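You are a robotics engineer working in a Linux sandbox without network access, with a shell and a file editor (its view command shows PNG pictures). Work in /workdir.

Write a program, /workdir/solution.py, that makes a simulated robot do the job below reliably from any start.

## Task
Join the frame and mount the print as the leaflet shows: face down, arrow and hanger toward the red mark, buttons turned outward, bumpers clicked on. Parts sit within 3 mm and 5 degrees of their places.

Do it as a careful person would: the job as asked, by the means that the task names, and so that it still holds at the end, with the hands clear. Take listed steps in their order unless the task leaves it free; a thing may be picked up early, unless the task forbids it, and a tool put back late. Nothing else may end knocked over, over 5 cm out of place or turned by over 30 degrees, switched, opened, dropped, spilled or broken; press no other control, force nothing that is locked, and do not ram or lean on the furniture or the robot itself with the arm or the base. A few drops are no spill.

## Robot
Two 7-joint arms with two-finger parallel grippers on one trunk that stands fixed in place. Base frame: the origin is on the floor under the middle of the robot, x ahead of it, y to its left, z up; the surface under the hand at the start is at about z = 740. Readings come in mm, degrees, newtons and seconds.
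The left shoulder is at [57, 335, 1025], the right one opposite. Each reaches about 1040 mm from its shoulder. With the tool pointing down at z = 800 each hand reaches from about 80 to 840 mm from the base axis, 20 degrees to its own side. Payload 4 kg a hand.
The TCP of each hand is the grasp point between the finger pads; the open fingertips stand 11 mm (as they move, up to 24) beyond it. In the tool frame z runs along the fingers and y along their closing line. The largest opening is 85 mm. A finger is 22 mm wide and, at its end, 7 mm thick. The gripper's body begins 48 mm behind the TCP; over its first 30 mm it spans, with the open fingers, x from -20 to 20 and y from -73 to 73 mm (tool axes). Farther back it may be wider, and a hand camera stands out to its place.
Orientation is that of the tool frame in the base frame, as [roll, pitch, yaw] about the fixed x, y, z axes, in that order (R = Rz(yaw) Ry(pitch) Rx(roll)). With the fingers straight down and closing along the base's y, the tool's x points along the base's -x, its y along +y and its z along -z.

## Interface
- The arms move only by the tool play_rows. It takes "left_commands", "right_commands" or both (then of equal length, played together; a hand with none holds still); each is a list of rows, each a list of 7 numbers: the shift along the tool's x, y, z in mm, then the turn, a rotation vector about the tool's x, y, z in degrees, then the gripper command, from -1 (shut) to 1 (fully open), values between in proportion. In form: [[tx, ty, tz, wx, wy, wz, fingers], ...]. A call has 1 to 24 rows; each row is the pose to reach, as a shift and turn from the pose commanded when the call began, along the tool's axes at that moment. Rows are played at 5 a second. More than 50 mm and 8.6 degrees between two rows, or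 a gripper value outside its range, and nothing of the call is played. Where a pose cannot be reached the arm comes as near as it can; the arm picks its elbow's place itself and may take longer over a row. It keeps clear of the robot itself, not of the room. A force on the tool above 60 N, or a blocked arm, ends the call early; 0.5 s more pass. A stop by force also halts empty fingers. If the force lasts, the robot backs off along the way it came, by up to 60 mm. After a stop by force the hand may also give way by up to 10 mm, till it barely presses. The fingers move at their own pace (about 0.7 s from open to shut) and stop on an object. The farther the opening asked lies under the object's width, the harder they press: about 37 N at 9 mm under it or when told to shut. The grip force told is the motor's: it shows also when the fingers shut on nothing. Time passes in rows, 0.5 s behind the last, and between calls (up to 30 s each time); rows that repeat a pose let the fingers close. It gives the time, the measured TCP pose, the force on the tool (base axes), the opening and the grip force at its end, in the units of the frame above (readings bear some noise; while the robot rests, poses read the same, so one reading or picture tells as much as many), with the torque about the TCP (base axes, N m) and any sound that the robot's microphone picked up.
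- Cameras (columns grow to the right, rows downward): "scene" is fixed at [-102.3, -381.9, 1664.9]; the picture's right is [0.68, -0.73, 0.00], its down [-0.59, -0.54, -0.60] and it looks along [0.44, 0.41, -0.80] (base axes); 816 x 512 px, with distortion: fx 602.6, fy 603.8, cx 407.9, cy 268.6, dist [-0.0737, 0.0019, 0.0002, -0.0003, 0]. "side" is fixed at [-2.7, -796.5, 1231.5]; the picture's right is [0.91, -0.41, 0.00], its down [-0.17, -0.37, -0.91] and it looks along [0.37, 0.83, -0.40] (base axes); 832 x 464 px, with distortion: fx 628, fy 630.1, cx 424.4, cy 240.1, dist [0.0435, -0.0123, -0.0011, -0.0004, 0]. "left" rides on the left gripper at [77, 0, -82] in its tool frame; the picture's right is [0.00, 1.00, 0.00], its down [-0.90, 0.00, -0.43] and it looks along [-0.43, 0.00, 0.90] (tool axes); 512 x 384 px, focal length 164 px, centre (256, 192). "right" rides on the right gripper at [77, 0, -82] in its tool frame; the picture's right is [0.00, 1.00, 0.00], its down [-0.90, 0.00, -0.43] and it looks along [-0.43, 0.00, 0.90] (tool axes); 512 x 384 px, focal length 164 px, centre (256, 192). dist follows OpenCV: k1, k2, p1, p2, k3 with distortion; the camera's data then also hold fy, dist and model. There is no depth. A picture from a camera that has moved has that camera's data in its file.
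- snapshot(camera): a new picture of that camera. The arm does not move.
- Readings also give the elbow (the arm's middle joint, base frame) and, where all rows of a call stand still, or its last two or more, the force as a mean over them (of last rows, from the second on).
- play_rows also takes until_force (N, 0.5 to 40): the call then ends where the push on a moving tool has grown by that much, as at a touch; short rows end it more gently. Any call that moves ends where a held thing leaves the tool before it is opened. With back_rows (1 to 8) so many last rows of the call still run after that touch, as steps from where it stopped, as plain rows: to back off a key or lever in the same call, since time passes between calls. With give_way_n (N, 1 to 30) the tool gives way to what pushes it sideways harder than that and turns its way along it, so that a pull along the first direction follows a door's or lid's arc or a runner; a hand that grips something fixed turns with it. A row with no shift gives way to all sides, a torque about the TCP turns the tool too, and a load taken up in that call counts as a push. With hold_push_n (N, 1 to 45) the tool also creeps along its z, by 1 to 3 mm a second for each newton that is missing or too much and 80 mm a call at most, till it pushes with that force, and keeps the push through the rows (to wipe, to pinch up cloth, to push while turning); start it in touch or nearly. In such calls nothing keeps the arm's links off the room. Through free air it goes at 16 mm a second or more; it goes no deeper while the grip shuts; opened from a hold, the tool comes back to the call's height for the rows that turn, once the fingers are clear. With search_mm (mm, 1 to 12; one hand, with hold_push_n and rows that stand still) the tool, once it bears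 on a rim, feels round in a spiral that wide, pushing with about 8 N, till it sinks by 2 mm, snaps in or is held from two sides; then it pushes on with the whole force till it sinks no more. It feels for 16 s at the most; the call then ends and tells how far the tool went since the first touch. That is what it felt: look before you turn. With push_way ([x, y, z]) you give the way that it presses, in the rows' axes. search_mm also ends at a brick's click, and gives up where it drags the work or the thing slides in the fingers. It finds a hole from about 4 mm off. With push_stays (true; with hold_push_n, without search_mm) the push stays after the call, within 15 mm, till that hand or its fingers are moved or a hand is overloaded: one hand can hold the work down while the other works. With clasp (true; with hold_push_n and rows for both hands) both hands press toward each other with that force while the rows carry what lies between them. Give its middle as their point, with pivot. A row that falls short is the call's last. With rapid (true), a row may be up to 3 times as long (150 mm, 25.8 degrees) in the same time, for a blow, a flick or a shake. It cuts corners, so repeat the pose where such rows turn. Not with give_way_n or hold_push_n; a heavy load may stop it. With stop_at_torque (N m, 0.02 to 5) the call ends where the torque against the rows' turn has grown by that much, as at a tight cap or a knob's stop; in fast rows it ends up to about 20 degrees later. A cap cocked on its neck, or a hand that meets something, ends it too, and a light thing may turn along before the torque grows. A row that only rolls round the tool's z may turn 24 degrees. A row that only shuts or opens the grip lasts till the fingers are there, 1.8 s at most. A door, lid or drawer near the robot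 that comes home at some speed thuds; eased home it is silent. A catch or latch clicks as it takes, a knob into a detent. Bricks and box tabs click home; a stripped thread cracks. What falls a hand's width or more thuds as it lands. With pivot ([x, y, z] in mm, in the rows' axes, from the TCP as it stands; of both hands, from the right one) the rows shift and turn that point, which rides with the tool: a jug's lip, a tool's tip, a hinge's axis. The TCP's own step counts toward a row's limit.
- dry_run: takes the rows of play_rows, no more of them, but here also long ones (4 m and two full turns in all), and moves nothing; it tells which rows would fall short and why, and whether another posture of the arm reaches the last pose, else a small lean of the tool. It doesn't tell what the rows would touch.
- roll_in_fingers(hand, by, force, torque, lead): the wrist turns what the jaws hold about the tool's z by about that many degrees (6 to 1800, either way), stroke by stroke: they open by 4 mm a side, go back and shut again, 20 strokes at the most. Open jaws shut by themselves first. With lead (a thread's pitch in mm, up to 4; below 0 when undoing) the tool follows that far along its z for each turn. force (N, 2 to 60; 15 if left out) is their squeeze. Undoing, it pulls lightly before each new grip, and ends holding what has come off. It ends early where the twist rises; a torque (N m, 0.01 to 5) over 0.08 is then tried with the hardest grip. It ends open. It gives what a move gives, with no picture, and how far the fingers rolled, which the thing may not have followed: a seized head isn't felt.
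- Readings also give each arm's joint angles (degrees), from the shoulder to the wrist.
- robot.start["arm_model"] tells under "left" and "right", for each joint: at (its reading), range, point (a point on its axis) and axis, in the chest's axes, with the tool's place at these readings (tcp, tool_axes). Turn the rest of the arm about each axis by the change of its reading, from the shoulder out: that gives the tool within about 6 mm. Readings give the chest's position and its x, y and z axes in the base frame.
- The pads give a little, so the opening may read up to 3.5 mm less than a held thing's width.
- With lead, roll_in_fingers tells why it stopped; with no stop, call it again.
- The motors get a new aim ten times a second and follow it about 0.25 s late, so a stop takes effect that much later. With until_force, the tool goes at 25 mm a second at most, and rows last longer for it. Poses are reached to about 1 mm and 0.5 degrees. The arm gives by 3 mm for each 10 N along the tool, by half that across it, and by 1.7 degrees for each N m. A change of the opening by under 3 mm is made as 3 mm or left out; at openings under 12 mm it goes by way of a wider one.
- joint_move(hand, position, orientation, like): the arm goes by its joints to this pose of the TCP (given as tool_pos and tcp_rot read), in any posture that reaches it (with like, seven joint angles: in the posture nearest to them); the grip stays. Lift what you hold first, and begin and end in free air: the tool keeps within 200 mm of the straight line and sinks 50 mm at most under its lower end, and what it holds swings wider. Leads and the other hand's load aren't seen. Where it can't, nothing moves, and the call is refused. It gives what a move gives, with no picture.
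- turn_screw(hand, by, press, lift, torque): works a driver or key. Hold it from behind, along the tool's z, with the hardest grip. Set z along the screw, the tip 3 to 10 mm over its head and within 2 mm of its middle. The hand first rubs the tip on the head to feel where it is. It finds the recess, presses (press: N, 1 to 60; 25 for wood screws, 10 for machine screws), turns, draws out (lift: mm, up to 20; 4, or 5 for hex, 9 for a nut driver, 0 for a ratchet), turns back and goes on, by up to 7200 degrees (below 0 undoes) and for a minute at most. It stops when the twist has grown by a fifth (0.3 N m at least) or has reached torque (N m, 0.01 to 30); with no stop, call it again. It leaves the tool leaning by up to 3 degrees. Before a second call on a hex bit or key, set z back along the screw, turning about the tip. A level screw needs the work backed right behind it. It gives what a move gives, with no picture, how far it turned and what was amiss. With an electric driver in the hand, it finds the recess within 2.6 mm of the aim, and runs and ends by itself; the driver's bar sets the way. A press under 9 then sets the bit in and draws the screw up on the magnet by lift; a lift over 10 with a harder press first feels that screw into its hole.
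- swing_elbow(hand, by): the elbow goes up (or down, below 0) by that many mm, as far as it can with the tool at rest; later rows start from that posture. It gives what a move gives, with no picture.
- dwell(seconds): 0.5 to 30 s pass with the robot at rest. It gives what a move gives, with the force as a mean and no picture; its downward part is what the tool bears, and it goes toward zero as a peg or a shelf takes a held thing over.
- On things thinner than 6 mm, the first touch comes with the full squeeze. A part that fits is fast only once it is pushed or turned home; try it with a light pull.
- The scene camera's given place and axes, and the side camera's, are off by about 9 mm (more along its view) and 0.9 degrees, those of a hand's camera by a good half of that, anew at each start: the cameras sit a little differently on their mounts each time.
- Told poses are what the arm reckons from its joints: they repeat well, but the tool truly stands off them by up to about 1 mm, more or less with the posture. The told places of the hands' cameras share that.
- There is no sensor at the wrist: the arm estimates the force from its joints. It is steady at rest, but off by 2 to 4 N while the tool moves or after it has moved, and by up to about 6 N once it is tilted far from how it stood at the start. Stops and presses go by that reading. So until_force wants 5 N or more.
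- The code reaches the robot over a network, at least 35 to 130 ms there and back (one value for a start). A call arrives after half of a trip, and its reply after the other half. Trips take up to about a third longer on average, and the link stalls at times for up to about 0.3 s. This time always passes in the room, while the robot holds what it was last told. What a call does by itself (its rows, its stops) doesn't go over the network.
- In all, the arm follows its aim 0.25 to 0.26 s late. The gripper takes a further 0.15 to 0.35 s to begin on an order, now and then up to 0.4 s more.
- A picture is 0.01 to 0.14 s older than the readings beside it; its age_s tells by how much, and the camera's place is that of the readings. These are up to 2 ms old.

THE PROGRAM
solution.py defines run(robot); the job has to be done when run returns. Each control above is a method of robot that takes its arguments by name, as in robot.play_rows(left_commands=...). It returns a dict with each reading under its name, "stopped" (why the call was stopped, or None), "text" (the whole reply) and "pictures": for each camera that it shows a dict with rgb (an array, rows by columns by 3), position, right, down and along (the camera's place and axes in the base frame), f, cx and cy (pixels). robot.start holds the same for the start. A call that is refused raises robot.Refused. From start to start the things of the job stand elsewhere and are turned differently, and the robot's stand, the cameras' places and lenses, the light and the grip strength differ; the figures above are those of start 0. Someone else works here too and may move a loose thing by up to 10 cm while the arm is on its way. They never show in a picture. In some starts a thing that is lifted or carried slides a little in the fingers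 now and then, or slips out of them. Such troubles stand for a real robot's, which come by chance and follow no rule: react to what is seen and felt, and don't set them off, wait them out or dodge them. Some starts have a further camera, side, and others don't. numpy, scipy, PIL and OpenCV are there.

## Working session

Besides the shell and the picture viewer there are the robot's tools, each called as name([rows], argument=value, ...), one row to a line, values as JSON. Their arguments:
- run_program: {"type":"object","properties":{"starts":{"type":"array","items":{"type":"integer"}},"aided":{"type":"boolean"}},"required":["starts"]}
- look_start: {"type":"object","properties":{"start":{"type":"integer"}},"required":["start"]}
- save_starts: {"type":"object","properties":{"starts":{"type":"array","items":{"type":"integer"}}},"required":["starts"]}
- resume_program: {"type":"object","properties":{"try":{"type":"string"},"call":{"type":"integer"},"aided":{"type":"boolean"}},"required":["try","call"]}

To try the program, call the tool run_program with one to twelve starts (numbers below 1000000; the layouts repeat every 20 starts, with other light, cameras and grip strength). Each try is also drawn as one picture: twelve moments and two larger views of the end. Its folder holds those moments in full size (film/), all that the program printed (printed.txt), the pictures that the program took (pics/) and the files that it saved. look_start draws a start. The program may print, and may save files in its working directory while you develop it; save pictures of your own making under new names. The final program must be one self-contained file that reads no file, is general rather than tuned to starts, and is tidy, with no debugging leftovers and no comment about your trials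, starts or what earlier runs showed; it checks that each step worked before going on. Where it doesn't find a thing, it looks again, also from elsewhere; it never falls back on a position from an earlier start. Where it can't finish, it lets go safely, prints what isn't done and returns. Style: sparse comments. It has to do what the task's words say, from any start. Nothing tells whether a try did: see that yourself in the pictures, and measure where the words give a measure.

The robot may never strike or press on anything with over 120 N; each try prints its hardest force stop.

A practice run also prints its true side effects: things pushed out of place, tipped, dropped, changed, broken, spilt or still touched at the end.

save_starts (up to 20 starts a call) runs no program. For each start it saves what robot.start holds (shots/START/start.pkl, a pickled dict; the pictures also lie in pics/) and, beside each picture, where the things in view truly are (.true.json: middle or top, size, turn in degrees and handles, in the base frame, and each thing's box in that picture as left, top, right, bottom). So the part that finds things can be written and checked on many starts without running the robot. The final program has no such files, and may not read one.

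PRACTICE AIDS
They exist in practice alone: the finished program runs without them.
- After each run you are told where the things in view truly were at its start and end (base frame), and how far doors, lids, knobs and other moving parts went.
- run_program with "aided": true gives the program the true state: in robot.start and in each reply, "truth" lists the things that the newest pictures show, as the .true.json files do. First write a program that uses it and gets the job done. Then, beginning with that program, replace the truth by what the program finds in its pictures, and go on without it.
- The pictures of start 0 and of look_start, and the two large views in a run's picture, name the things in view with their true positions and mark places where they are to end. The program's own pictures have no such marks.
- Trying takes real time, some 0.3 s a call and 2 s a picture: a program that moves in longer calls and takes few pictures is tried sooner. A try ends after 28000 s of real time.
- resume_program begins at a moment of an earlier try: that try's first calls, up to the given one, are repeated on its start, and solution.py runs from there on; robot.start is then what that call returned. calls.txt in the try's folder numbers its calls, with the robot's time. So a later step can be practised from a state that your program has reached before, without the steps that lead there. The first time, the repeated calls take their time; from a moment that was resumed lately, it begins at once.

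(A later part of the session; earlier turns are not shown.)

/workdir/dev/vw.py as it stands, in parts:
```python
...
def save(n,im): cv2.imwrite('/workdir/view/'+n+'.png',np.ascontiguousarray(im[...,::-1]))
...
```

run_program(starts=[124,125,126,127,128,129,130,131,132,133,134,135])

```text
start 124: the program ran to its end; ended at 1257 s after 864 calls; force stops 0; side effects: none; picture: runs/069_start124/film.png
truly, at the start (base frame, mm): long moulding middle [515.0, -150.0, 761.0], turned -90.0 degrees; long moulding middle [354.0, -198.0, 761.0], turned -88.0 degrees; short moulding middle [435.0, -150.0, 761.0], turned -90.0 degrees; short moulding middle [281.0, -196.0, 761.0], turned 80.0 degrees; butterfly key middle [267.0, 301.0, 758.0], turned 160.0 degrees; butterfly key middle [286.0, 214.0, 758.0], turned 17.0 degrees; butterfly key middle [283.0, 163.0, 758.0], turned -141.0 degrees; butterfly key middle [284.0, 90.0, 758.0], turned 97.0 degrees; acrylic sheet middle [252.0, 445.0, 817.0], turned -90.0 degrees; large window mount middle [338.0, 445.0, 817.0], turned -90.0 degrees; river print middle [423.0, 445.0, 817.0], turned 90.0 degrees; buttoned back middle [508.0, 445.0, 817.0], turned -90.0 degrees; wall bumper middle [306.0, 310.0, 757.0], turned 31.0 degrees; wall bumper middle [252.0, 125.0, 757.0], turned -90.0 degrees; upper left frame button middle [504.0, 483.0, 871.0], turned to -0.0 degrees (shut 90.0, open 0.0); left frame button middle [505.0, 524.0, 819.0], turned to 0.0 degrees (shut 90.0, open 0.0)
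truly, at the end (base frame, mm): long moulding middle [341.0, 151.0, 771.0], turned -90.0 degrees; long moulding middle [495.0, 151.0, 771.0], turned 90.0 degrees; short moulding middle [418.0, 253.0, 771.0], turned -180.0 degrees; short moulding middle [418.0, 48.0, 771.0], turned 0.0 degrees; butterfly key middle [337.0, 45.0, 775.0], turned 135.0 degrees; butterfly key middle [499.0, 45.0, 775.0], turned 48.0 degrees; butterfly key middle [337.0, 257.0, 775.0], turned -135.0 degrees; butterfly key middle [499.0, 257.0, 775.0], turned 135.0 degrees; acrylic sheet middle [419.0, 152.0, 768.0], turned -90.0 degrees; large window mount middle [418.0, 152.0, 770.0], turned -90.0 degrees; river print middle [418.0, 151.0, 771.0], turned -90.0 degrees; buttoned back middle [417.0, 150.0, 776.0], turned -90.0 degrees; wall bumper middle [379.0, 218.0, 780.0], turned -13.0 degrees; wall bumper middle [379.0, 82.0, 780.0], turned -132.0 degrees; left frame button middle [417.0, 231.0, 779.0], turned to 90.0 degrees (shut 90.0, open 0.0); upper left frame button middle [473.0, 190.0, 779.0], turned to 90.0 degrees (shut 90.0, open 0.0)
truly, parts that move: upper left frame button turns from 90 (shut) to 0 (open) degrees: -0 at the start, -0 to 90 on the way, 90 at the end; left frame button turns from 90 (shut) to 0 (open) degrees: 0 at the start, 0 to 90 on the way, 90 at the end; upper right frame button turns from 90 (shut) to 0 (open) degrees: -0 at the start, -0 to 90 on the way, 90 at the end; right frame button turns from 90 (shut) to 0 (open) degrees: 0 at the start, 0 to 90 on the way, 90 at the end; lower right frame button turns from 90 (shut) to 0 (open) degrees: 0 at the start, 0 to 90 on the way, 90 at the end; lower left frame button turns from 90 (shut) to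 0 (open) degrees: 0 at the start, 0 to 90 on the way, 90 at the end

start 125: the program ran to its end; ended at 1252 s after 855 calls; force stops 0; side effects: none; picture: runs/069_start125/film.png
truly, at the start (base frame, mm): long moulding middle [596.0, -341.0, 761.0], turned -120.0 degrees; long moulding middle [432.0, -268.0, 761.0], turned 93.0 degrees; short moulding middle [485.0, -300.0, 761.0], turned -90.0 degrees; short moulding middle [304.0, -382.0, 761.0], turned -76.0 degrees; butterfly key middle [424.0, 157.0, 758.0], turned 65.0 degrees; butterfly key middle [560.0, 160.0, 758.0], turned 83.0 degrees; butterfly key middle [341.0, -156.0, 758.0], turned 177.0 degrees; butterfly key middle [312.0, -94.0, 758.0], turned 51.0 degrees; acrylic sheet middle [302.0, 295.0, 817.0], turned -90.0 degrees; large window mount middle [388.0, 295.0, 817.0], turned -90.0 degrees; river print middle [473.0, 295.0, 817.0], turned 90.0 degrees; buttoned back middle [557.0, 295.0, 817.0], turned -90.0 degrees; wall bumper middle [335.0, 4.0, 757.0], turned 79.0 degrees; wall bumper middle [302.0, -25.0, 757.0], turned -90.0 degrees; upper right frame button middle [554.0, 253.0, 871.0], turned to -0.0 degrees (shut 90.0, open 0.0); right frame button middle [555.0, 216.0, 815.0], turned to 0.0 degrees (shut 90.0, open 0.0)
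truly, at the end (base frame, mm): long moulding middle [390.0, 1.0, 771.0], turned -90.0 degrees; long moulding middle [545.0, 1.0, 771.0], turned 90.0 degrees; short moulding middle [468.0, 103.0, 771.0], turned 180.0 degrees; short moulding middle [467.0, -101.0, 771.0], turned 0.0 degrees; butterfly key middle [387.0, 107.0, 775.0], turned 45.0 degrees; butterfly key middle [548.0, -105.0, 775.0], turned 43.0 degrees; butterfly key middle [386.0, -105.0, 775.0], turned 135.0 degrees; butterfly key middle [549.0, 107.0, 775.0], turned 134.0 degrees; large window mount middle [467.0, 2.0, 770.0], turned -90.0 degrees; river print middle [467.0, 2.0, 771.0], turned -90.0 degrees; buttoned back middle [469.0, 2.0, 776.0], turned -90.0 degrees; wall bumper middle [431.0, 70.0, 780.0], turned 64.0 degrees; wall bumper middle [431.0, -66.0, 780.0], turned -135.0 degrees; baby t-shirt middle [735.0, 371.0, 775.0], its own corners (two of the hem, then the upper outer ends) [[767.0, 393.0, 745.0], [785.0, 324.0, 745.0], [774.0, 309.0, 745.0], [671.0, 419.0, 745.0]], the middle of its top edge [732.0, 327.0, 782.0], 22% lying open
truly, parts that move: upper right frame button turns from 90 (shut) to 0 (open) degrees: -0 at the start, -0 to 90 on the way, 90 at the end; right frame button turns from 90 (shut) to 0 (open) degrees: 0 at the start, 0 to 90 on the way, 90 at the end; upper left frame button turns from 90 (shut) to 0 (open) degrees: -0 at the start, -0 to 90 on the way, 90 at the end; left frame button turns from 90 (shut) to 0 (open) degrees: 0 at the start, 0 to 90 on the way, 90 at the end; lower right frame button turns from 90 (shut) to 0 (open) degrees: 0 at the start, 0 to 90 on the way, 90 at the end; lower left frame button turns from 90 (shut) to 0 (open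) degrees: 0 at the start, 0 to 90 on the way, 90 at the end

start 126: the program ran to its end; ended at 1248 s after 891 calls; force stops 0; side effects: none; picture: runs/069_start126/film.png
truly, at the start (base frame, mm): long moulding middle [565.0, -350.0, 761.0], turned -90.0 degrees; long moulding middle [405.0, -350.0, 761.0], turned -90.0 degrees; short moulding middle [487.0, -448.0, 761.0], turned 89.0 degrees; short moulding middle [281.0, -281.0, 761.0], turned 102.0 degrees; butterfly key middle [310.0, 96.0, 758.0], turned -23.0 degrees; butterfly key middle [324.0, 26.0, 758.0], turned -63.0 degrees; butterfly key middle [333.0, -62.0, 758.0], turned 3.0 degrees; butterfly key middle [589.0, -207.0, 758.0], turned -127.0 degrees; acrylic sheet middle [302.0, 245.0, 817.0], turned -90.0 degrees; large window mount middle [388.0, 245.0, 817.0], turned -90.0 degrees; river print middle [473.0, 245.0, 817.0], turned 90.0 degrees; buttoned back middle [558.0, 245.0, 817.0], turned -90.0 degrees; wall bumper middle [339.0, -117.0, 757.0], turned 174.0 degrees; wall bumper middle [302.0, -8.0, 757.0], turned 0.0 degrees; upper right frame button middle [554.0, 203.0, 871.0], turned to -0.0 degrees (shut 90.0, open 0.0); right frame button middle [555.0, 166.0, 815.0], turned to 0.0 degrees (shut 90.0, open 0.0)
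truly, at the end (base frame, mm): long moulding middle [545.0, -49.0, 771.0], turned 90.0 degrees; long moulding middle [391.0, -49.0, 771.0], turned -90.0 degrees; short moulding middle [468.0, 53.0, 771.0], turned -180.0 degrees; short moulding middle [468.0, -151.0, 771.0], turned 0.0 degrees; butterfly key middle [549.0, 57.0, 775.0], turned -43.0 degrees; butterfly key middle [387.0, -154.0, 775.0], turned -44.0 degrees; butterfly key middle [549.0, -155.0, 775.0], turned 47.0 degrees; butterfly key middle [387.0, 57.0, 775.0], turned -135.0 degrees; acrylic sheet middle [468.0, -48.0, 768.0], turned -90.0 degrees; large window mount middle [468.0, -48.0, 770.0], turned -90.0 degrees; river print middle [468.0, -48.0, 771.0], turned -90.0 degrees; buttoned back middle [469.0, -48.0, 776.0], turned -90.0 degrees; wall bumper middle [431.0, 20.0, 780.0], turned 176.0 degrees; wall bumper middle [431.0, -116.0, 780.0], turned -46.0 degrees; right frame button middle [469.0, -129.0, 779.0], turned to 90.0 degrees (shut 90.0, open 0.0); lower right frame button middle [413.0, -88.0, 779.0], turned to 90.0 degrees (shut 90.0, open 0.0)
truly, parts that move: upper right frame button turns from 90 (shut) to 0 (open) degrees: -0 at the start, -0 to 90 on the way, 90 at the end; right frame button turns from 90 (shut) to 0 (open) degrees: 0 at the start, 0 to 90 on the way, 90 at the end; upper left frame button turns from 90 (shut) to 0 (open) degrees: -0 at the start, -0 to 90 on the way, 90 at the end; left frame button turns from 90 (shut) to 0 (open) degrees: 0 at the start, 0 to 90 on the way, 90 at the end; lower right frame button turns from 90 (shut) to 0 (open) degrees: 0 at the start, 0 to 90 on the way, 90 at the end; lower left frame button turns from 90 (shut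) to 0 (open) degrees: 0 at the start, 0 to 90 on the way, 90 at the end

start 127: the program ran to its end; ended at 1150 s after 800 calls; force stops 0; side effects: none; picture: runs/069_start127/film.png
truly, at the start (base frame, mm): long moulding middle [577.0, -335.0, 761.0], turned 78.0 degrees; long moulding middle [405.0, -300.0, 761.0], turned -90.0 degrees; short moulding middle [485.0, -300.0, 761.0], turned -90.0 degrees; short moulding middle [295.0, -332.0, 761.0], turned -122.0 degrees; butterfly key middle [301.0, 0.0, 758.0], turned -33.0 degrees; butterfly key middle [328.0, -100.0, 758.0], turned 79.0 degrees; butterfly key middle [338.0, 26.0, 758.0], turned -93.0 degrees; butterfly key middle [302.0, -130.0, 758.0], turned -90.0 degrees; acrylic sheet middle [302.0, 295.0, 817.0], turned -90.0 degrees; large window mount middle [388.0, 295.0, 817.0], turned -90.0 degrees; river print middle [473.0, 295.0, 817.0], turned 90.0 degrees; buttoned back middle [557.0, 295.0, 817.0], turned -90.0 degrees; wall bumper middle [318.0, 90.0, 757.0], turned -122.0 degrees; wall bumper middle [333.0, -40.0, 757.0], turned 20.0 degrees; upper right frame button middle [554.0, 253.0, 871.0], turned to -0.0 degrees (shut 90.0, open 0.0); right frame button middle [555.0, 216.0, 815.0], turned to 0.0 degrees (shut 90.0, open 0.0)
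truly, at the end (base frame, mm): long moulding middle [545.0, 1.0, 771.0], turned 90.0 degrees; long moulding middle [390.0, 1.0, 771.0], turned -90.0 degrees; short moulding middle [468.0, 103.0, 771.0], turned 180.0 degrees; short moulding middle [467.0, -101.0, 771.0], turned 0.0 degrees; butterfly key middle [549.0, 107.0, 775.0], turned -45.0 degrees; butterfly key middle [387.0, 107.0, 775.0], turned 44.0 degrees; butterfly key middle [548.0, -105.0, 775.0], turned -136.0 degrees; butterfly key middle [386.0, -105.0, 775.0], turned -45.0 degrees; acrylic sheet middle [467.0, 2.0, 768.0], turned -90.0 degrees; large window mount middle [468.0, 2.0, 770.0], turned -90.0 degrees; river print middle [466.0, 2.0, 771.0], turned -90.0 degrees; buttoned back middle [469.0, 2.0, 776.0], turned -90.0 degrees; wall bumper middle [431.0, -66.0, 780.0], turned -164.0 degrees; wall bumper middle [431.0, 70.0, 780.0], turned -2.0 degrees; baby t-shirt middle [735.0, 371.0, 775.0], its own corners (two of the hem, then the upper outer ends) [[767.0, 393.0, 745.0], [785.0, 324.0, 745.0], [774.0, 309.0, 745.0], [671.0, 419.0, 745.0]], the middle of its top edge [732.0, 327.0, 782.0], 22% lying open
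truly, parts that move: upper right frame button turns from 90 (shut) to 0 (open) degrees: -0 at the start, -0 to 90 on the way, 90 at the end; right frame button turns from 90 (shut) to 0 (open) degrees: 0 at the start, 0 to 90 on the way, 90 at the end; upper left frame button turns from 90 (shut) to 0 (open) degrees: -0 at the start, -0 to 90 on the way, 90 at the end; left frame button turns from 90 (shut) to 0 (open) degrees: 0 at the start, 0 to 90 on the way, 90 at the end; lower right frame button turns from 90 (shut) to 0 (open) degrees: 0 at the start, 0 to 90 on the way, 90 at the end; lower left frame button turns from 90 (shut) to 0 (open) degrees: 0 at the start, 0 to 90 on the way, 90 at the end

start 128: the program ran to its end; ended at 1315 s after 882 calls; force stops 0; side effects: none; picture: runs/069_start128/film.png
truly, at the start (base frame, mm): long moulding middle [565.0, -150.0, 761.0], turned -90.0 degrees; long moulding middle [405.0, -150.0, 761.0], turned -90.0 degrees; short moulding middle [486.0, -156.0, 761.0], turned 77.0 degrees; short moulding middle [314.0, -216.0, 761.0], turned 105.0 degrees; butterfly key middle [323.0, 254.0, 758.0], turned 88.0 degrees; butterfly key middle [375.0, 308.0, 758.0], turned -27.0 degrees; butterfly key middle [335.0, 56.0, 758.0], turned -3.0 degrees; butterfly key middle [309.0, 210.0, 758.0], turned -162.0 degrees; acrylic sheet middle [302.0, 445.0, 817.0], turned -90.0 degrees; large window mount middle [388.0, 445.0, 817.0], turned -90.0 degrees; river print middle [473.0, 445.0, 817.0], turned 90.0 degrees; buttoned back middle [557.0, 445.0, 817.0], turned -90.0 degrees; wall bumper middle [343.0, -9.0, 757.0], turned 177.0 degrees; wall bumper middle [328.0, 88.0, 757.0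], turned -87.0 degrees; upper right frame button middle [554.0, 403.0, 871.0], turned to -0.0 degrees (shut 90.0, open 0.0); right frame button middle [555.0, 366.0, 815.0], turned to 0.0 degrees (shut 90.0, open 0.0)
truly, at the end (base frame, mm): long moulding middle [391.0, 149.0, 771.0], turned -90.0 degrees; long moulding middle [545.0, 150.0, 771.0], turned 90.0 degrees; short moulding middle [468.0, 47.0, 771.0], turned 0.0 degrees; short moulding middle [468.0, 252.0, 771.0], turned -180.0 degrees; butterfly key middle [387.0, 44.0, 775.0], turned 135.0 degrees; butterfly key middle [387.0, 256.0, 775.0], turned 45.0 degrees; butterfly key middle [549.0, 256.0, 775.0], turned -45.0 degrees; butterfly key middle [549.0, 44.0, 775.0], turned -136.0 degrees; acrylic sheet middle [468.0, 150.0, 768.0], turned -90.0 degrees; large window mount middle [468.0, 150.0, 770.0], turned -90.0 degrees; river print middle [468.0, 150.0, 771.0], turned -90.0 degrees; buttoned back middle [468.0, 150.0, 776.0], turned -89.0 degrees; wall bumper middle [429.0, 217.0, 780.0], turned 130.0 degrees; wall bumper middle [431.0, 81.0, 780.0], turned -131.0 degrees; left frame button middle [467.0, 231.0, 779.0], turned to 90.0 degrees (shut 90.0, open 0.0); lower left frame button middle [412.0, 189.0, 779.0], turned to 90.0 degrees (shut 90.0, open 0.0)
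truly, parts that move: upper right frame button turns from 90 (shut) to 0 (open) degrees: -0 at the start, -0 to 90 on the way, 90 at the end; right frame button turns from 90 (shut) to 0 (open) degrees: 0 at the start, 0 to 90 on the way, 90 at the end; upper left frame button turns from 90 (shut) to 0 (open) degrees: -0 at the start, -0 to 90 on the way, 90 at the end; left frame button turns from 90 (shut) to 0 (open) degrees: 0 at the start, 0 to 90 on the way, 90 at the end; lower right frame button turns from 90 (shut) to 0 (open) degrees: 0 at the start, 0 to 90 on the way, 90 at the end; lower left frame button turns from 90 (shut) to 0 (open) degrees: 0 at the start, 0 to 90 on the way, 90 at the end

start 129: the program ran to its end; ended at 1149 s after 793 calls; force stops 0; side effects: none; picture: runs/069_start129/film.png
truly, at the start (base frame, mm): long moulding middle [527.0, -314.0, 761.0], turned -85.0 degrees; long moulding middle [355.0, -250.0, 761.0], turned -90.0 degrees; short moulding middle [402.0, -298.0, 761.0], turned -90.0 degrees; short moulding middle [275.0, -250.0, 761.0], turned -90.0 degrees; butterfly key middle [265.0, 146.0, 758.0], turned 31.0 degrees; butterfly key middle [286.0, 111.0, 758.0], turned 103.0 degrees; butterfly key middle [282.0, -28.0, 758.0], turned -7.0 degrees; butterfly key middle [285.0, 47.0, 758.0], turned -70.0 degrees; acrylic sheet middle [252.0, 345.0, 817.0], turned -90.0 degrees; large window mount middle [338.0, 345.0, 817.0], turned -90.0 degrees; river print middle [423.0, 345.0, 817.0], turned 90.0 degrees; buttoned back middle [507.0, 345.0, 817.0], turned -90.0 degrees; wall bumper middle [263.0, -102.0, 757.0], turned 172.0 degrees; wall bumper middle [252.0, 25.0, 757.0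], turned -90.0 degrees; upper right frame button middle [504.0, 303.0, 871.0], turned to -0.0 degrees (shut 90.0, open 0.0); right frame button middle [505.0, 266.0, 815.0], turned to -0.0 degrees (shut 90.0, open 0.0)
truly, at the end (base frame, mm): long moulding middle [495.0, 50.0, 771.0], turned 90.0 degrees; long moulding middle [341.0, 50.0, 771.0], turned -90.0 degrees; short moulding middle [418.0, 152.0, 771.0], turned -180.0 degrees; short moulding middle [418.0, -52.0, 771.0], turned 0.0 degrees; butterfly key middle [499.0, -56.0, 775.0], turned 44.0 degrees; butterfly key middle [337.0, 156.0, 775.0], turned 45.0 degrees; butterfly key middle [499.0, 157.0, 775.0], turned -46.0 degrees; butterfly key middle [337.0, -56.0, 775.0], turned -45.0 degrees; acrylic sheet middle [417.0, 51.0, 768.0], turned -90.0 degrees; large window mount middle [417.0, 51.0, 770.0], turned -90.0 degrees; river print middle [417.0, 51.0, 771.0], turned -90.0 degrees; buttoned back middle [419.0, 50.0, 776.0], turned -90.0 degrees; wall bumper middle [381.0, 118.0, 780.0], turned 126.0 degrees; wall bumper middle [380.0, -18.0, 780.0], turned -136.0 degrees; baby t-shirt middle [685.0, 421.0, 775.0], its own corners (two of the hem, then the upper outer ends) [[717.0, 443.0, 745.0], [735.0, 374.0, 745.0], [724.0, 359.0, 745.0], [621.0, 469.0, 745.0]], the middle of its top edge [682.0, 377.0, 782.0], 22% lying open; card tray middle [685.0, 420.0, 767.0], turned 90.0 degrees
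truly, parts that move: upper right frame button turns from 90 (shut) to 0 (open) degrees: -0 at the start, -0 to 90 on the way, 90 at the end; right frame button turns from 90 (shut) to 0 (open) degrees: -0 at the start, -0 to 90 on the way, 90 at the end; upper left frame button turns from 90 (shut) to 0 (open) degrees: -0 at the start, -0 to 90 on the way, 90 at the end; lower right frame button turns from 90 (shut) to 0 (open) degrees: 0 at the start, 0 to 90 on the way, 90 at the end; lower left frame button turns from 90 (shut) to 0 (open) degrees: 0 at the start, 0 to 90 on the way, 90 at the end; left frame button turns from 90 (shut) to 0 (open) degrees: 0 at the start, 0 to 90 on the way, 90 at the end

start 130: the program ran to its end; ended at 1237 s after 851 calls; force stops 0; side effects: none; picture: runs/069_start130/film.png
truly, at the start (base frame, mm): long moulding middle [594.0, -180.0, 761.0], turned 86.0 degrees; long moulding middle [405.0, -150.0, 761.0], turned -90.0 degrees; short moulding middle [485.0, -150.0, 761.0], turned -90.0 degrees; short moulding middle [331.0, -211.0, 761.0], turned 106.0 degrees; butterfly key middle [306.0, 308.0, 758.0], turned 91.0 degrees; butterfly key middle [318.0, 215.0, 758.0], turned -155.0 degrees; butterfly key middle [420.0, -5.0, 758.0], turned 4.0 degrees; butterfly key middle [318.0, 50.0, 758.0], turned 35.0 degrees; acrylic sheet middle [302.0, 445.0, 817.0], turned -90.0 degrees; large window mount middle [388.0, 445.0, 817.0], turned -90.0 degrees; river print middle [473.0, 445.0, 817.0], turned 90.0 degrees; buttoned back middle [557.0, 445.0, 817.0], turned -90.0 degrees; wall bumper middle [431.0, 304.0, 757.0], turned 112.0 degrees; wall bumper middle [332.0, 102.0, 757.0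], turned -13.0 degrees; upper right frame button middle [554.0, 403.0, 871.0], turned to -0.0 degrees (shut 90.0, open 0.0); right frame button middle [555.0, 366.0, 815.0], turned to -0.0 degrees (shut 90.0, open 0.0)
truly, at the end (base frame, mm): long moulding middle [545.0, 150.0, 771.0], turned 90.0 degrees; long moulding middle [391.0, 150.0, 771.0], turned -90.0 degrees; short moulding middle [468.0, 47.0, 771.0], turned 0.0 degrees; short moulding middle [468.0, 252.0, 771.0], turned -180.0 degrees; butterfly key middle [387.0, 44.0, 775.0], turned 134.0 degrees; butterfly key middle [549.0, 43.0, 775.0], turned -135.0 degrees; butterfly key middle [387.0, 256.0, 775.0], turned 45.0 degrees; butterfly key middle [549.0, 256.0, 775.0], turned -45.0 degrees; acrylic sheet middle [468.0, 151.0, 768.0], turned -90.0 degrees; large window mount middle [468.0, 151.0, 770.0], turned -90.0 degrees; river print middle [468.0, 151.0, 771.0], turned -90.0 degrees; buttoned back middle [469.0, 149.0, 776.0], turned -90.0 degrees; wall bumper middle [430.0, 216.0, 780.0], turned 99.0 degrees; wall bumper middle [431.0, 80.0, 780.0], turned -71.0 degrees; left frame button middle [468.0, 229.0, 779.0], turned to 90.0 degrees (shut 90.0, open 0.0); lower left frame button middle [413.0, 188.0, 779.0], turned to 90.0 degrees (shut 90.0, open 0.0)
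truly, parts that move: upper right frame button turns from 90 (shut) to 0 (open) degrees: -0 at the start, -0 to 90 on the way, 90 at the end; right frame button turns from 90 (shut) to 0 (open) degrees: -0 at the start, -0 to 90 on the way, 90 at the end; upper left frame button turns from 90 (shut) to 0 (open) degrees: -0 at the start, -0 to 90 on the way, 90 at the end; lower right frame button turns from 90 (shut) to 0 (open) degrees: 0 at the start, 0 to 90 on the way, 90 at the end; left frame button turns from 90 (shut) to 0 (open) degrees: 0 at the start, 0 to 90 on the way, 90 at the end; lower left frame button turns from 90 (shut) to 0 (open) degrees: 0 at the start, 0 to 90 on the way, 90 at the end

start 131: the program ran to its end; ended at 1279 s after 869 calls; force stops 0; side effects: none; picture: runs/069_start131/film.png
truly, at the start (base frame, mm): long moulding middle [515.0, -250.0, 761.0], turned -90.0 degrees; long moulding middle [355.0, -250.0, 761.0], turned -90.0 degrees; short moulding middle [435.0, -250.0, 761.0], turned -90.0 degrees; short moulding middle [250.0, -316.0, 761.0], turned -56.0 degrees; butterfly key middle [426.0, -105.0, 758.0], turned 38.0 degrees; butterfly key middle [279.0, 206.0, 758.0], turned -174.0 degrees; butterfly key middle [277.0, 71.0, 758.0], turned 27.0 degrees; butterfly key middle [256.0, -108.0, 758.0], turned 174.0 degrees; acrylic sheet middle [252.0, 345.0, 817.0], turned -90.0 degrees; large window mount middle [338.0, 345.0, 817.0], turned -90.0 degrees; river print middle [423.0, 345.0, 817.0], turned 90.0 degrees; buttoned back middle [507.0, 345.0, 817.0], turned -90.0 degrees; wall bumper middle [284.0, 151.0, 757.0], turned 9.0 degrees; wall bumper middle [287.0, 7.0, 757.0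], turned -49.0 degrees; upper right frame button middle [504.0, 303.0, 871.0], turned to -0.0 degrees (shut 90.0, open 0.0); upper left frame button middle [504.0, 383.0, 871.0], turned to -0.0 degrees (shut 90.0, open 0.0)
truly, at the end (base frame, mm): long moulding middle [341.0, 50.0, 771.0], turned -90.0 degrees; long moulding middle [495.0, 50.0, 771.0], turned 90.0 degrees; short moulding middle [418.0, 152.0, 771.0], turned -180.0 degrees; short moulding middle [418.0, -53.0, 771.0], turned 0.0 degrees; butterfly key middle [337.0, 156.0, 775.0], turned 45.0 degrees; butterfly key middle [499.0, -56.0, 775.0], turned -135.0 degrees; butterfly key middle [337.0, -56.0, 775.0], turned -44.0 degrees; butterfly key middle [499.0, 156.0, 775.0], turned 135.0 degrees; large window mount middle [417.0, 51.0, 770.0], turned -90.0 degrees; river print middle [417.0, 51.0, 771.0], turned -90.0 degrees; buttoned back middle [418.0, 50.0, 776.0], turned -89.0 degrees; wall bumper middle [381.0, -19.0, 780.0], turned -3.0 degrees; wall bumper middle [379.0, 117.0, 780.0], turned -61.0 degrees; baby t-shirt middle [685.0, 421.0, 775.0], its own corners (two of the hem, then the upper outer ends) [[717.0, 443.0, 745.0], [735.0, 374.0, 745.0], [724.0, 359.0, 745.0], [621.0, 469.0, 745.0]], the middle of its top edge [682.0, 377.0, 782.0], 22% lying open; card tray middle [685.0, 420.0, 767.0], turned 90.0 degrees; left frame button middle [417.0, 131.0, 779.0], turned to 90.0 degrees (shut 90.0, open 0.0)
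truly, parts that move: upper right frame button turns from 90 (shut) to 0 (open) degrees: -0 at the start, -0 to 90 on the way, 90 at the end; upper left frame button turns from 90 (shut) to 0 (open) degrees: -0 at the start, -0 to 90 on the way, 90 at the end; right frame button turns from 90 (shut) to 0 (open) degrees: 0 at the start, 0 to 90 on the way, 90 at the end; lower right frame button turns from 90 (shut) to 0 (open) degrees: 0 at the start, 0 to 90 on the way, 90 at the end; lower left frame button turns from 90 (shut) to 0 (open) degrees: 0 at the start, 0 to 90 on the way, 90 at the end; left frame button turns from 90 (shut) to 0 (open) degrees: 0 at the start, 0 to 90 on the way, 90 at the end

start 132: the program ran to its end; ended at 1318 s after 950 calls; force stops 0; side effects: none; picture: runs/069_start132/film.png
truly, at the start (base frame, mm): long moulding middle [565.0, -200.0, 761.0], turned -90.0 degrees; long moulding middle [414.0, -183.0, 761.0], turned -84.0 degrees; short moulding middle [485.0, -200.0, 761.0], turned -90.0 degrees; short moulding middle [299.0, -192.0, 761.0], turned 115.0 degrees; butterfly key middle [306.0, 259.0, 758.0], turned 139.0 degrees; butterfly key middle [330.0, 131.0, 758.0], turned 63.0 degrees; butterfly key middle [302.0, 20.0, 758.0], turned -90.0 degrees; butterfly key middle [306.0, -55.0, 758.0], turned -102.0 degrees; acrylic sheet middle [302.0, 395.0, 817.0], turned -90.0 degrees; large window mount middle [388.0, 395.0, 817.0], turned -90.0 degrees; river print middle [473.0, 395.0, 817.0], turned 90.0 degrees; buttoned back middle [558.0, 395.0, 817.0], turned -90.0 degrees; wall bumper middle [397.0, 255.0, 757.0], turned -63.0 degrees; wall bumper middle [327.0, 100.0, 757.0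], turned -179.0 degrees; upper right frame button middle [554.0, 353.0, 871.0], turned to -0.0 degrees (shut 90.0, open 0.0); upper left frame button middle [554.0, 433.0, 871.0], turned to -0.0 degrees (shut 90.0, open 0.0)
truly, at the end (base frame, mm): long moulding middle [390.0, 99.0, 771.0], turned -90.0 degrees; long moulding middle [545.0, 99.0, 771.0], turned 90.0 degrees; short moulding middle [468.0, 202.0, 771.0], turned -180.0 degrees; short moulding middle [468.0, -3.0, 771.0], turned 0.0 degrees; butterfly key middle [387.0, -7.0, 775.0], turned 138.0 degrees; butterfly key middle [549.0, -7.0, 775.0], turned 46.0 degrees; butterfly key middle [549.0, 205.0, 775.0], turned -45.0 degrees; butterfly key middle [386.0, 205.0, 775.0], turned -135.0 degrees; acrylic sheet middle [468.0, 100.0, 768.0], turned -90.0 degrees; large window mount middle [467.0, 100.0, 770.0], turned -90.0 degrees; river print middle [466.0, 100.0, 771.0], turned -90.0 degrees; buttoned back middle [468.0, 100.0, 776.0], turned -90.0 degrees; wall bumper middle [430.0, 168.0, 780.0], turned -78.0 degrees; wall bumper middle [431.0, 32.0, 780.0], turned 136.0 degrees; left frame button middle [468.0, 181.0, 779.0], turned to 90.0 degrees (shut 90.0, open 0.0); lower left frame button middle [413.0, 140.0, 779.0], turned to 90.0 degrees (shut 90.0, open 0.0)
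truly, parts that move: upper right frame button turns from 90 (shut) to 0 (open) degrees: -0 at the start, -0 to 90 on the way, 90 at the end; upper left frame button turns from 90 (shut) to 0 (open) degrees: -0 at the start, -0 to 90 on the way, 90 at the end; right frame button turns from 90 (shut) to 0 (open) degrees: 0 at the start, 0 to 90 on the way, 90 at the end; lower right frame button turns from 90 (shut) to 0 (open) degrees: 0 at the start, 0 to 90 on the way, 90 at the end; lower left frame button turns from 90 (shut) to 0 (open) degrees: 0 at the start, 0 to 90 on the way, 90 at the end; left frame button turns from 90 (shut) to 0 (open) degrees: 0 at the start, 0 to 90 on the way, 90 at the end

start 133: the program ran to its end; ended at 1209 s after 829 calls; force stops 0; side effects: none; picture: runs/069_start133/film.png
truly, at the start (base frame, mm): long moulding middle [568.0, -217.0, 761.0], turned -93.0 degrees; long moulding middle [396.0, -224.0, 761.0], turned 89.0 degrees; short moulding middle [507.0, -240.0, 761.0], turned -90.0 degrees; short moulding middle [288.0, -239.0, 761.0], turned 121.0 degrees; butterfly key middle [332.0, 139.0, 758.0], turned -167.0 degrees; butterfly key middle [332.0, -73.0, 758.0], turned 155.0 degrees; butterfly key middle [431.0, 209.0, 758.0], turned -141.0 degrees; butterfly key middle [302.0, -80.0, 758.0], turned -90.0 degrees; acrylic sheet middle [302.0, 345.0, 817.0], turned -90.0 degrees; large window mount middle [388.0, 345.0, 817.0], turned -90.0 degrees; river print middle [473.0, 345.0, 817.0], turned 90.0 degrees; buttoned back middle [558.0, 345.0, 817.0], turned -90.0 degrees; wall bumper middle [509.0, 204.0, 757.0], turned 12.0 degrees; wall bumper middle [334.0, 1.0, 757.0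], turned 88.0 degrees; upper right frame button middle [554.0, 303.0, 871.0], turned to -0.0 degrees (shut 90.0, open 0.0); upper left frame button middle [554.0, 383.0, 871.0], turned to -0.0 degrees (shut 90.0, open 0.0)
truly, at the end (base frame, mm): long moulding middle [391.0, 50.0, 771.0], turned -90.0 degrees; long moulding middle [545.0, 50.0, 771.0], turned 90.0 degrees; short moulding middle [468.0, 152.0, 771.0], turned 180.0 degrees; short moulding middle [468.0, -52.0, 771.0], turned 0.0 degrees; butterfly key middle [387.0, -56.0, 775.0], turned 136.0 degrees; butterfly key middle [387.0, 156.0, 775.0], turned -135.0 degrees; butterfly key middle [549.0, -56.0, 775.0], turned -135.0 degrees; butterfly key middle [549.0, 156.0, 775.0], turned -47.0 degrees; acrylic sheet middle [468.0, 51.0, 768.0], turned -90.0 degrees; large window mount middle [467.0, 51.0, 770.0], turned -90.0 degrees; river print middle [468.0, 51.0, 771.0], turned -90.0 degrees; buttoned back middle [469.0, 51.0, 776.0], turned -90.0 degrees; wall bumper middle [431.0, 119.0, 780.0], turned -78.0 degrees; wall bumper middle [431.0, -17.0, 780.0], turned 64.0 degrees; left frame button middle [469.0, 132.0, 779.0], turned to 90.0 degrees (shut 90.0, open 0.0); baby t-shirt middle [735.0, 420.0, 775.0], its own corners (two of the hem, then the upper outer ends) [[767.0, 443.0, 745.0], [785.0, 373.0, 745.0], [774.0, 359.0, 745.0], [671.0, 469.0, 745.0]], the middle of its top edge [732.0, 377.0, 782.0], 22% lying open
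truly, parts that move: upper right frame button turns from 90 (shut) to 0 (open) degrees: -0 at the start, -0 to 90 on the way, 90 at the end; upper left frame button turns from 90 (shut) to 0 (open) degrees: -0 at the start, -0 to 90 on the way, 90 at the end; right frame button turns from 90 (shut) to 0 (open) degrees: 0 at the start, 0 to 90 on the way, 90 at the end; lower right frame button turns from 90 (shut) to 0 (open) degrees: 0 at the start, 0 to 90 on the way, 90 at the end; lower left frame button turns from 90 (shut) to 0 (open) degrees: 0 at the start, 0 to 90 on the way, 90 at the end; left frame button turns from 90 (shut) to 0 (open) degrees: 0 at the start, 0 to 90 on the way, 90 at the end

start 134: the program ran to its end; ended at 1182 s after 818 calls; force stops 0; side effects: none; picture: runs/069_start134/film.png
truly, at the start (base frame, mm): long moulding middle [565.0, -300.0, 761.0], turned -90.0 degrees; long moulding middle [405.0, -300.0, 761.0], turned -90.0 degrees; short moulding middle [485.0, -300.0, 761.0], turned -90.0 degrees; short moulding middle [325.0, -300.0, 761.0], turned -90.0 degrees; butterfly key middle [336.0, 125.0, 758.0], turned -20.0 degrees; butterfly key middle [302.0, 80.0, 758.0], turned -90.0 degrees; butterfly key middle [331.0, -97.0, 758.0], turned 14.0 degrees; butterfly key middle [302.0, -130.0, 758.0], turned -90.0 degrees; acrylic sheet middle [302.0, 295.0, 817.0], turned -90.0 degrees; large window mount middle [388.0, 295.0, 817.0], turned -90.0 degrees; river print middle [473.0, 295.0, 817.0], turned 90.0 degrees; buttoned back middle [557.0, 295.0, 817.0], turned -90.0 degrees; wall bumper middle [311.0, 38.0, 757.0], turned 92.0 degrees; wall bumper middle [319.0, -8.0, 757.0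], turned 92.0 degrees; upper right frame button middle [554.0, 253.0, 871.0], turned to -0.0 degrees (shut 90.0, open 0.0); right frame button middle [555.0, 216.0, 815.0], turned to 0.0 degrees (shut 90.0, open 0.0)
truly, at the end (base frame, mm): long moulding middle [390.0, 0.0, 771.0], turned -90.0 degrees; long moulding middle [545.0, 0.0, 771.0], turned 90.0 degrees; short moulding middle [468.0, 102.0, 771.0], turned 180.0 degrees; short moulding middle [467.0, -102.0, 771.0], turned 0.0 degrees; butterfly key middle [549.0, -106.0, 775.0], turned -136.0 degrees; butterfly key middle [386.0, -106.0, 775.0], turned -45.0 degrees; butterfly key middle [387.0, 107.0, 775.0], turned 45.0 degrees; butterfly key middle [549.0, 106.0, 775.0], turned -45.0 degrees; acrylic sheet middle [467.0, 1.0, 768.0], turned -90.0 degrees; large window mount middle [467.0, 1.0, 770.0], turned -90.0 degrees; river print middle [466.0, 0.0, 771.0], turned -90.0 degrees; buttoned back middle [468.0, -1.0, 776.0], turned -90.0 degrees; wall bumper middle [430.0, -69.0, 780.0], turned 47.0 degrees; wall bumper middle [430.0, 67.0, 780.0], turned 48.0 degrees; baby t-shirt middle [735.0, 371.0, 775.0], its own corners (two of the hem, then the upper outer ends) [[767.0, 393.0, 745.0], [785.0, 324.0, 745.0], [774.0, 309.0, 745.0], [671.0, 419.0, 745.0]], the middle of its top edge [732.0, 327.0, 782.0], 22% lying open
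truly, parts that move: upper right frame button turns from 90 (shut) to 0 (open) degrees: -0 at the start, -0 to 90 on the way, 90 at the end; right frame button turns from 90 (shut) to 0 (open) degrees: 0 at the start, 0 to 90 on the way, 90 at the end; upper left frame button turns from 90 (shut) to 0 (open) degrees: -0 at the start, -0 to 90 on the way, 90 at the end; left frame button turns from 90 (shut) to 0 (open) degrees: 0 at the start, 0 to 90 on the way, 90 at the end; lower right frame button turns from 90 (shut) to 0 (open) degrees: 0 at the start, 0 to 90 on the way, 90 at the end; lower left frame button turns from 90 (shut) to 0 (open) degrees: 0 at the start, 0 to 90 on the way, 90 at the end

start 135: the program ran to its end; ended at 1429 s after 992 calls; force stops 0; side effects: none; picture: runs/069_start135/film.png
truly, at the start (base frame, mm): long moulding middle [569.0, -258.0, 760.0], turned 77.0 degrees; long moulding middle [355.0, -200.0, 761.0], turned -90.0 degrees; short moulding middle [408.0, -148.0, 761.0], turned 91.0 degrees; short moulding middle [269.0, -289.0, 761.0], turned 65.0 degrees; butterfly key middle [331.0, 259.0, 758.0], turned 0.0 degrees; butterfly key middle [279.0, 186.0, 758.0], turned -25.0 degrees; butterfly key middle [268.0, 16.0, 758.0], turned 50.0 degrees; butterfly key middle [550.0, 13.0, 758.0], turned 10.0 degrees; acrylic sheet middle [252.0, 395.0, 817.0], turned -90.0 degrees; large window mount middle [338.0, 395.0, 817.0], turned -90.0 degrees; river print middle [423.0, 395.0, 817.0], turned 90.0 degrees; buttoned back middle [508.0, 395.0, 817.0], turned -90.0 degrees; wall bumper middle [260.0, 155.0, 757.0], turned 27.0 degrees; wall bumper middle [264.0, 91.0, 757.0], turned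 163.0 degrees; upper right frame button middle [504.0, 353.0, 871.0], turned to -0.0 degrees (shut 90.0, open 0.0); right frame button middle [505.0, 316.0, 815.0], turned to -0.0 degrees (shut 90.0, open 0.0)
truly, at the end (base frame, mm): long moulding middle [340.0, 100.0, 771.0], turned -90.0 degrees; long moulding middle [495.0, 100.0, 771.0], turned 90.0 degrees; short moulding middle [418.0, 202.0, 771.0], turned -180.0 degrees; short moulding middle [418.0, -3.0, 771.0], turned 0.0 degrees; butterfly key middle [499.0, -6.0, 775.0], turned 45.0 degrees; butterfly key middle [336.0, 206.0, 775.0], turned 45.0 degrees; butterfly key middle [499.0, 206.0, 775.0], turned 135.0 degrees; butterfly key middle [337.0, -6.0, 775.0], turned 136.0 degrees; acrylic sheet middle [417.0, 101.0, 768.0], turned -90.0 degrees; large window mount middle [417.0, 101.0, 770.0], turned -90.0 degrees; river print middle [417.0, 101.0, 771.0], turned -90.0 degrees; buttoned back middle [418.0, 99.0, 776.0], turned -90.0 degrees; wall bumper middle [380.0, 31.0, 780.0], turned -18.0 degrees; wall bumper middle [380.0, 167.0, 780.0], turned 118.0 degrees; left frame button middle [418.0, 180.0, 779.0], turned to 90.0 degrees (shut 90.0, open 0.0); baby t-shirt middle [685.0, 470.0, 775.0], its own corners (two of the hem, then the upper outer ends) [[717.0, 493.0, 745.0], [735.0, 423.0, 745.0], [724.0, 409.0, 745.0], [621.0, 519.0, 745.0]], the middle of its top edge [682.0, 427.0, 782.0], 22% lying open
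truly, parts that move: upper right frame button turns from 90 (shut) to 0 (open) degrees: -0 at the start, -0 to 90 on the way, 90 at the end; right frame button turns from 90 (shut) to 0 (open) degrees: -0 at the start, -0 to 90 on the way, 90 at the end; upper left frame button turns from 90 (shut) to 0 (open) degrees: -0 at the start, -0 to 90 on the way, 90 at the end; lower right frame button turns from 90 (shut) to 0 (open) degrees: 0 at the start, 0 to 90 on the way, 90 at the end; lower left frame button turns from 90 (shut) to 0 (open) degrees: 0 at the start, 0 to 90 on the way, 90 at the end; left frame button turns from 90 (shut) to 0 (open) degrees: 0 at the start, 0 to 90 on the way, 90 at the end
```

```bash
cd /workdir && md5sum solution.py runs/069_start135/solution.py && ls runs/069_start135 runs/069_start135/film | tr '\n' ' '; echo; for r in runs/069_*; do echo "$r printed:$(wc -c < $r/printed.txt) $(grep -vcE '^[0-9]+ [0-9.]+ s [a-z_]+$' $r/calls.txt)"; done; grep -hvE '^[0-9]+ [0-9.]+ s [a-z_]+$' runs/069_*/calls.txt | cut -d' ' -f4- | cut -c1-90 | sed 's/[0-9.]\+/N/g' | sort | uniq -c | sort -rn | head; python3 - <<'E'
from PIL import Image
import glob
w=Image.new('RGB',(1600,1020))
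for k,r in enumerate(sorted(glob.glob('runs/069_*'))):
    f=sorted(glob.glob(r+'/film/*.png'))
    if f: w.paste(Image.open(f[-1]).crop((120,60,440,332)).resize((400,340),Image.LANCZOS),(k%4*400,k//4*340))
w.save('view/ends.png')
E
```

```text
957930a629965a650fbecc3bdb9c2ef8  solution.py
957930a629965a650fbecc3bdb9c2ef8  runs/069_start135/solution.py
runs/069_start135: calls.txt film film.png pics printed.txt solution.py  runs/069_start135/film: 00_0s.png 01_52s.png 02_89s.png 03_144s.png 04_224s.png 05_347s.png 06_484s.png 07_666s.png 08_823s.png 09_1018s.png 10_1191s.png 11_1429s.png 
runs/069_start124 printed:0 0
runs/069_start125 printed:0 0
runs/069_start126 printed:0 0
runs/069_start127 printed:0 0
runs/069_start128 printed:0 0
runs/069_start129 printed:0 0
runs/069_start130 printed:0 0
runs/069_start131 printed:0 0
runs/069_start132 printed:0 0
runs/069_start133 printed:0 0
runs/069_start134 printed:0 0
runs/069_start135 printed:0 0
```

View /workdir/view/ends.png

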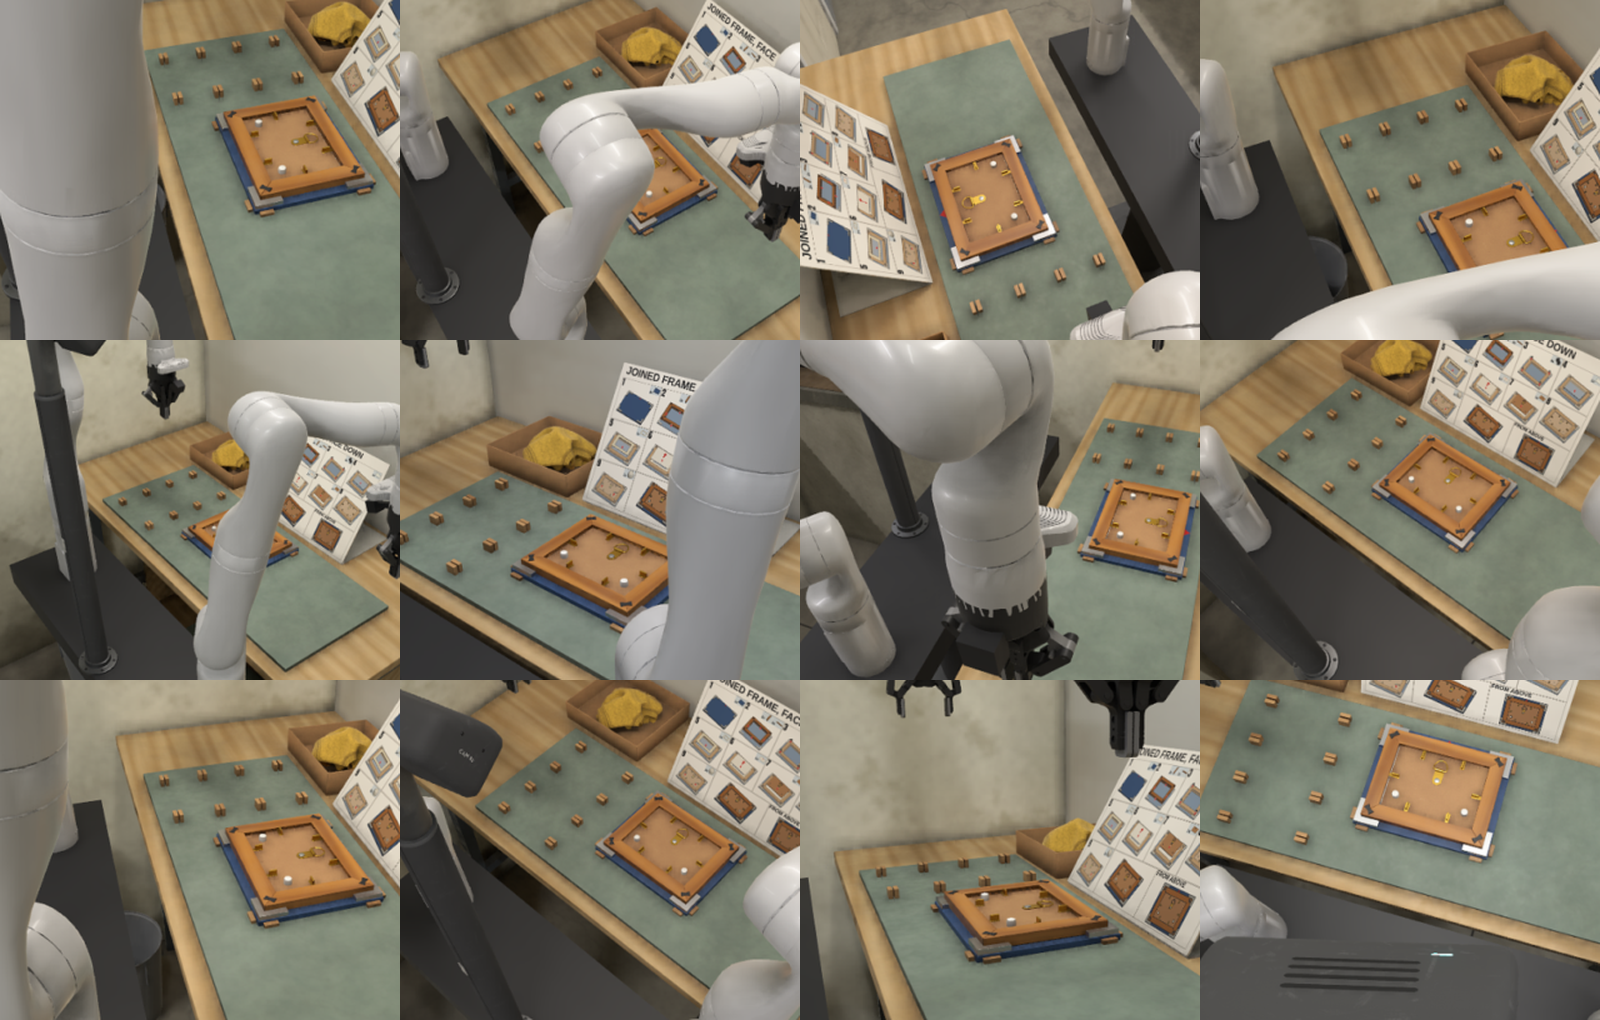

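```bash
cd /workdir && md5sum solution.py dev/final_v1.py && wc -l solution.py && grep -n -i -E "truth|open\(|\.save|imwrite|pickle|debug|TODO" solution.py | head -20; grep -n "#" solution.py | head -80; ls runs | tail -14
```

```text
957930a629965a650fbecc3bdb9c2ef8  solution.py
957930a629965a650fbecc3bdb9c2ef8  dev/final_v1.py
1662 solution.py
190:                if last or np.linalg.norm((self.pose - before)[:3]) < 2:  # the force reading is noisy: a touch has to repeat
730:# A way to lie: the outline from above and its height, the extent along x and y, the period in yaw, the fingertips' height.
1469:        hand.keep_elbow(880, 920)  # with a high elbow the wrist would flip over in the roll
067_start121
068_start115
069_start124
069_start125
069_start126
069_start127
069_start128
069_start129
069_start130
069_start131
069_start132
069_start133
069_start134
069_start135
```

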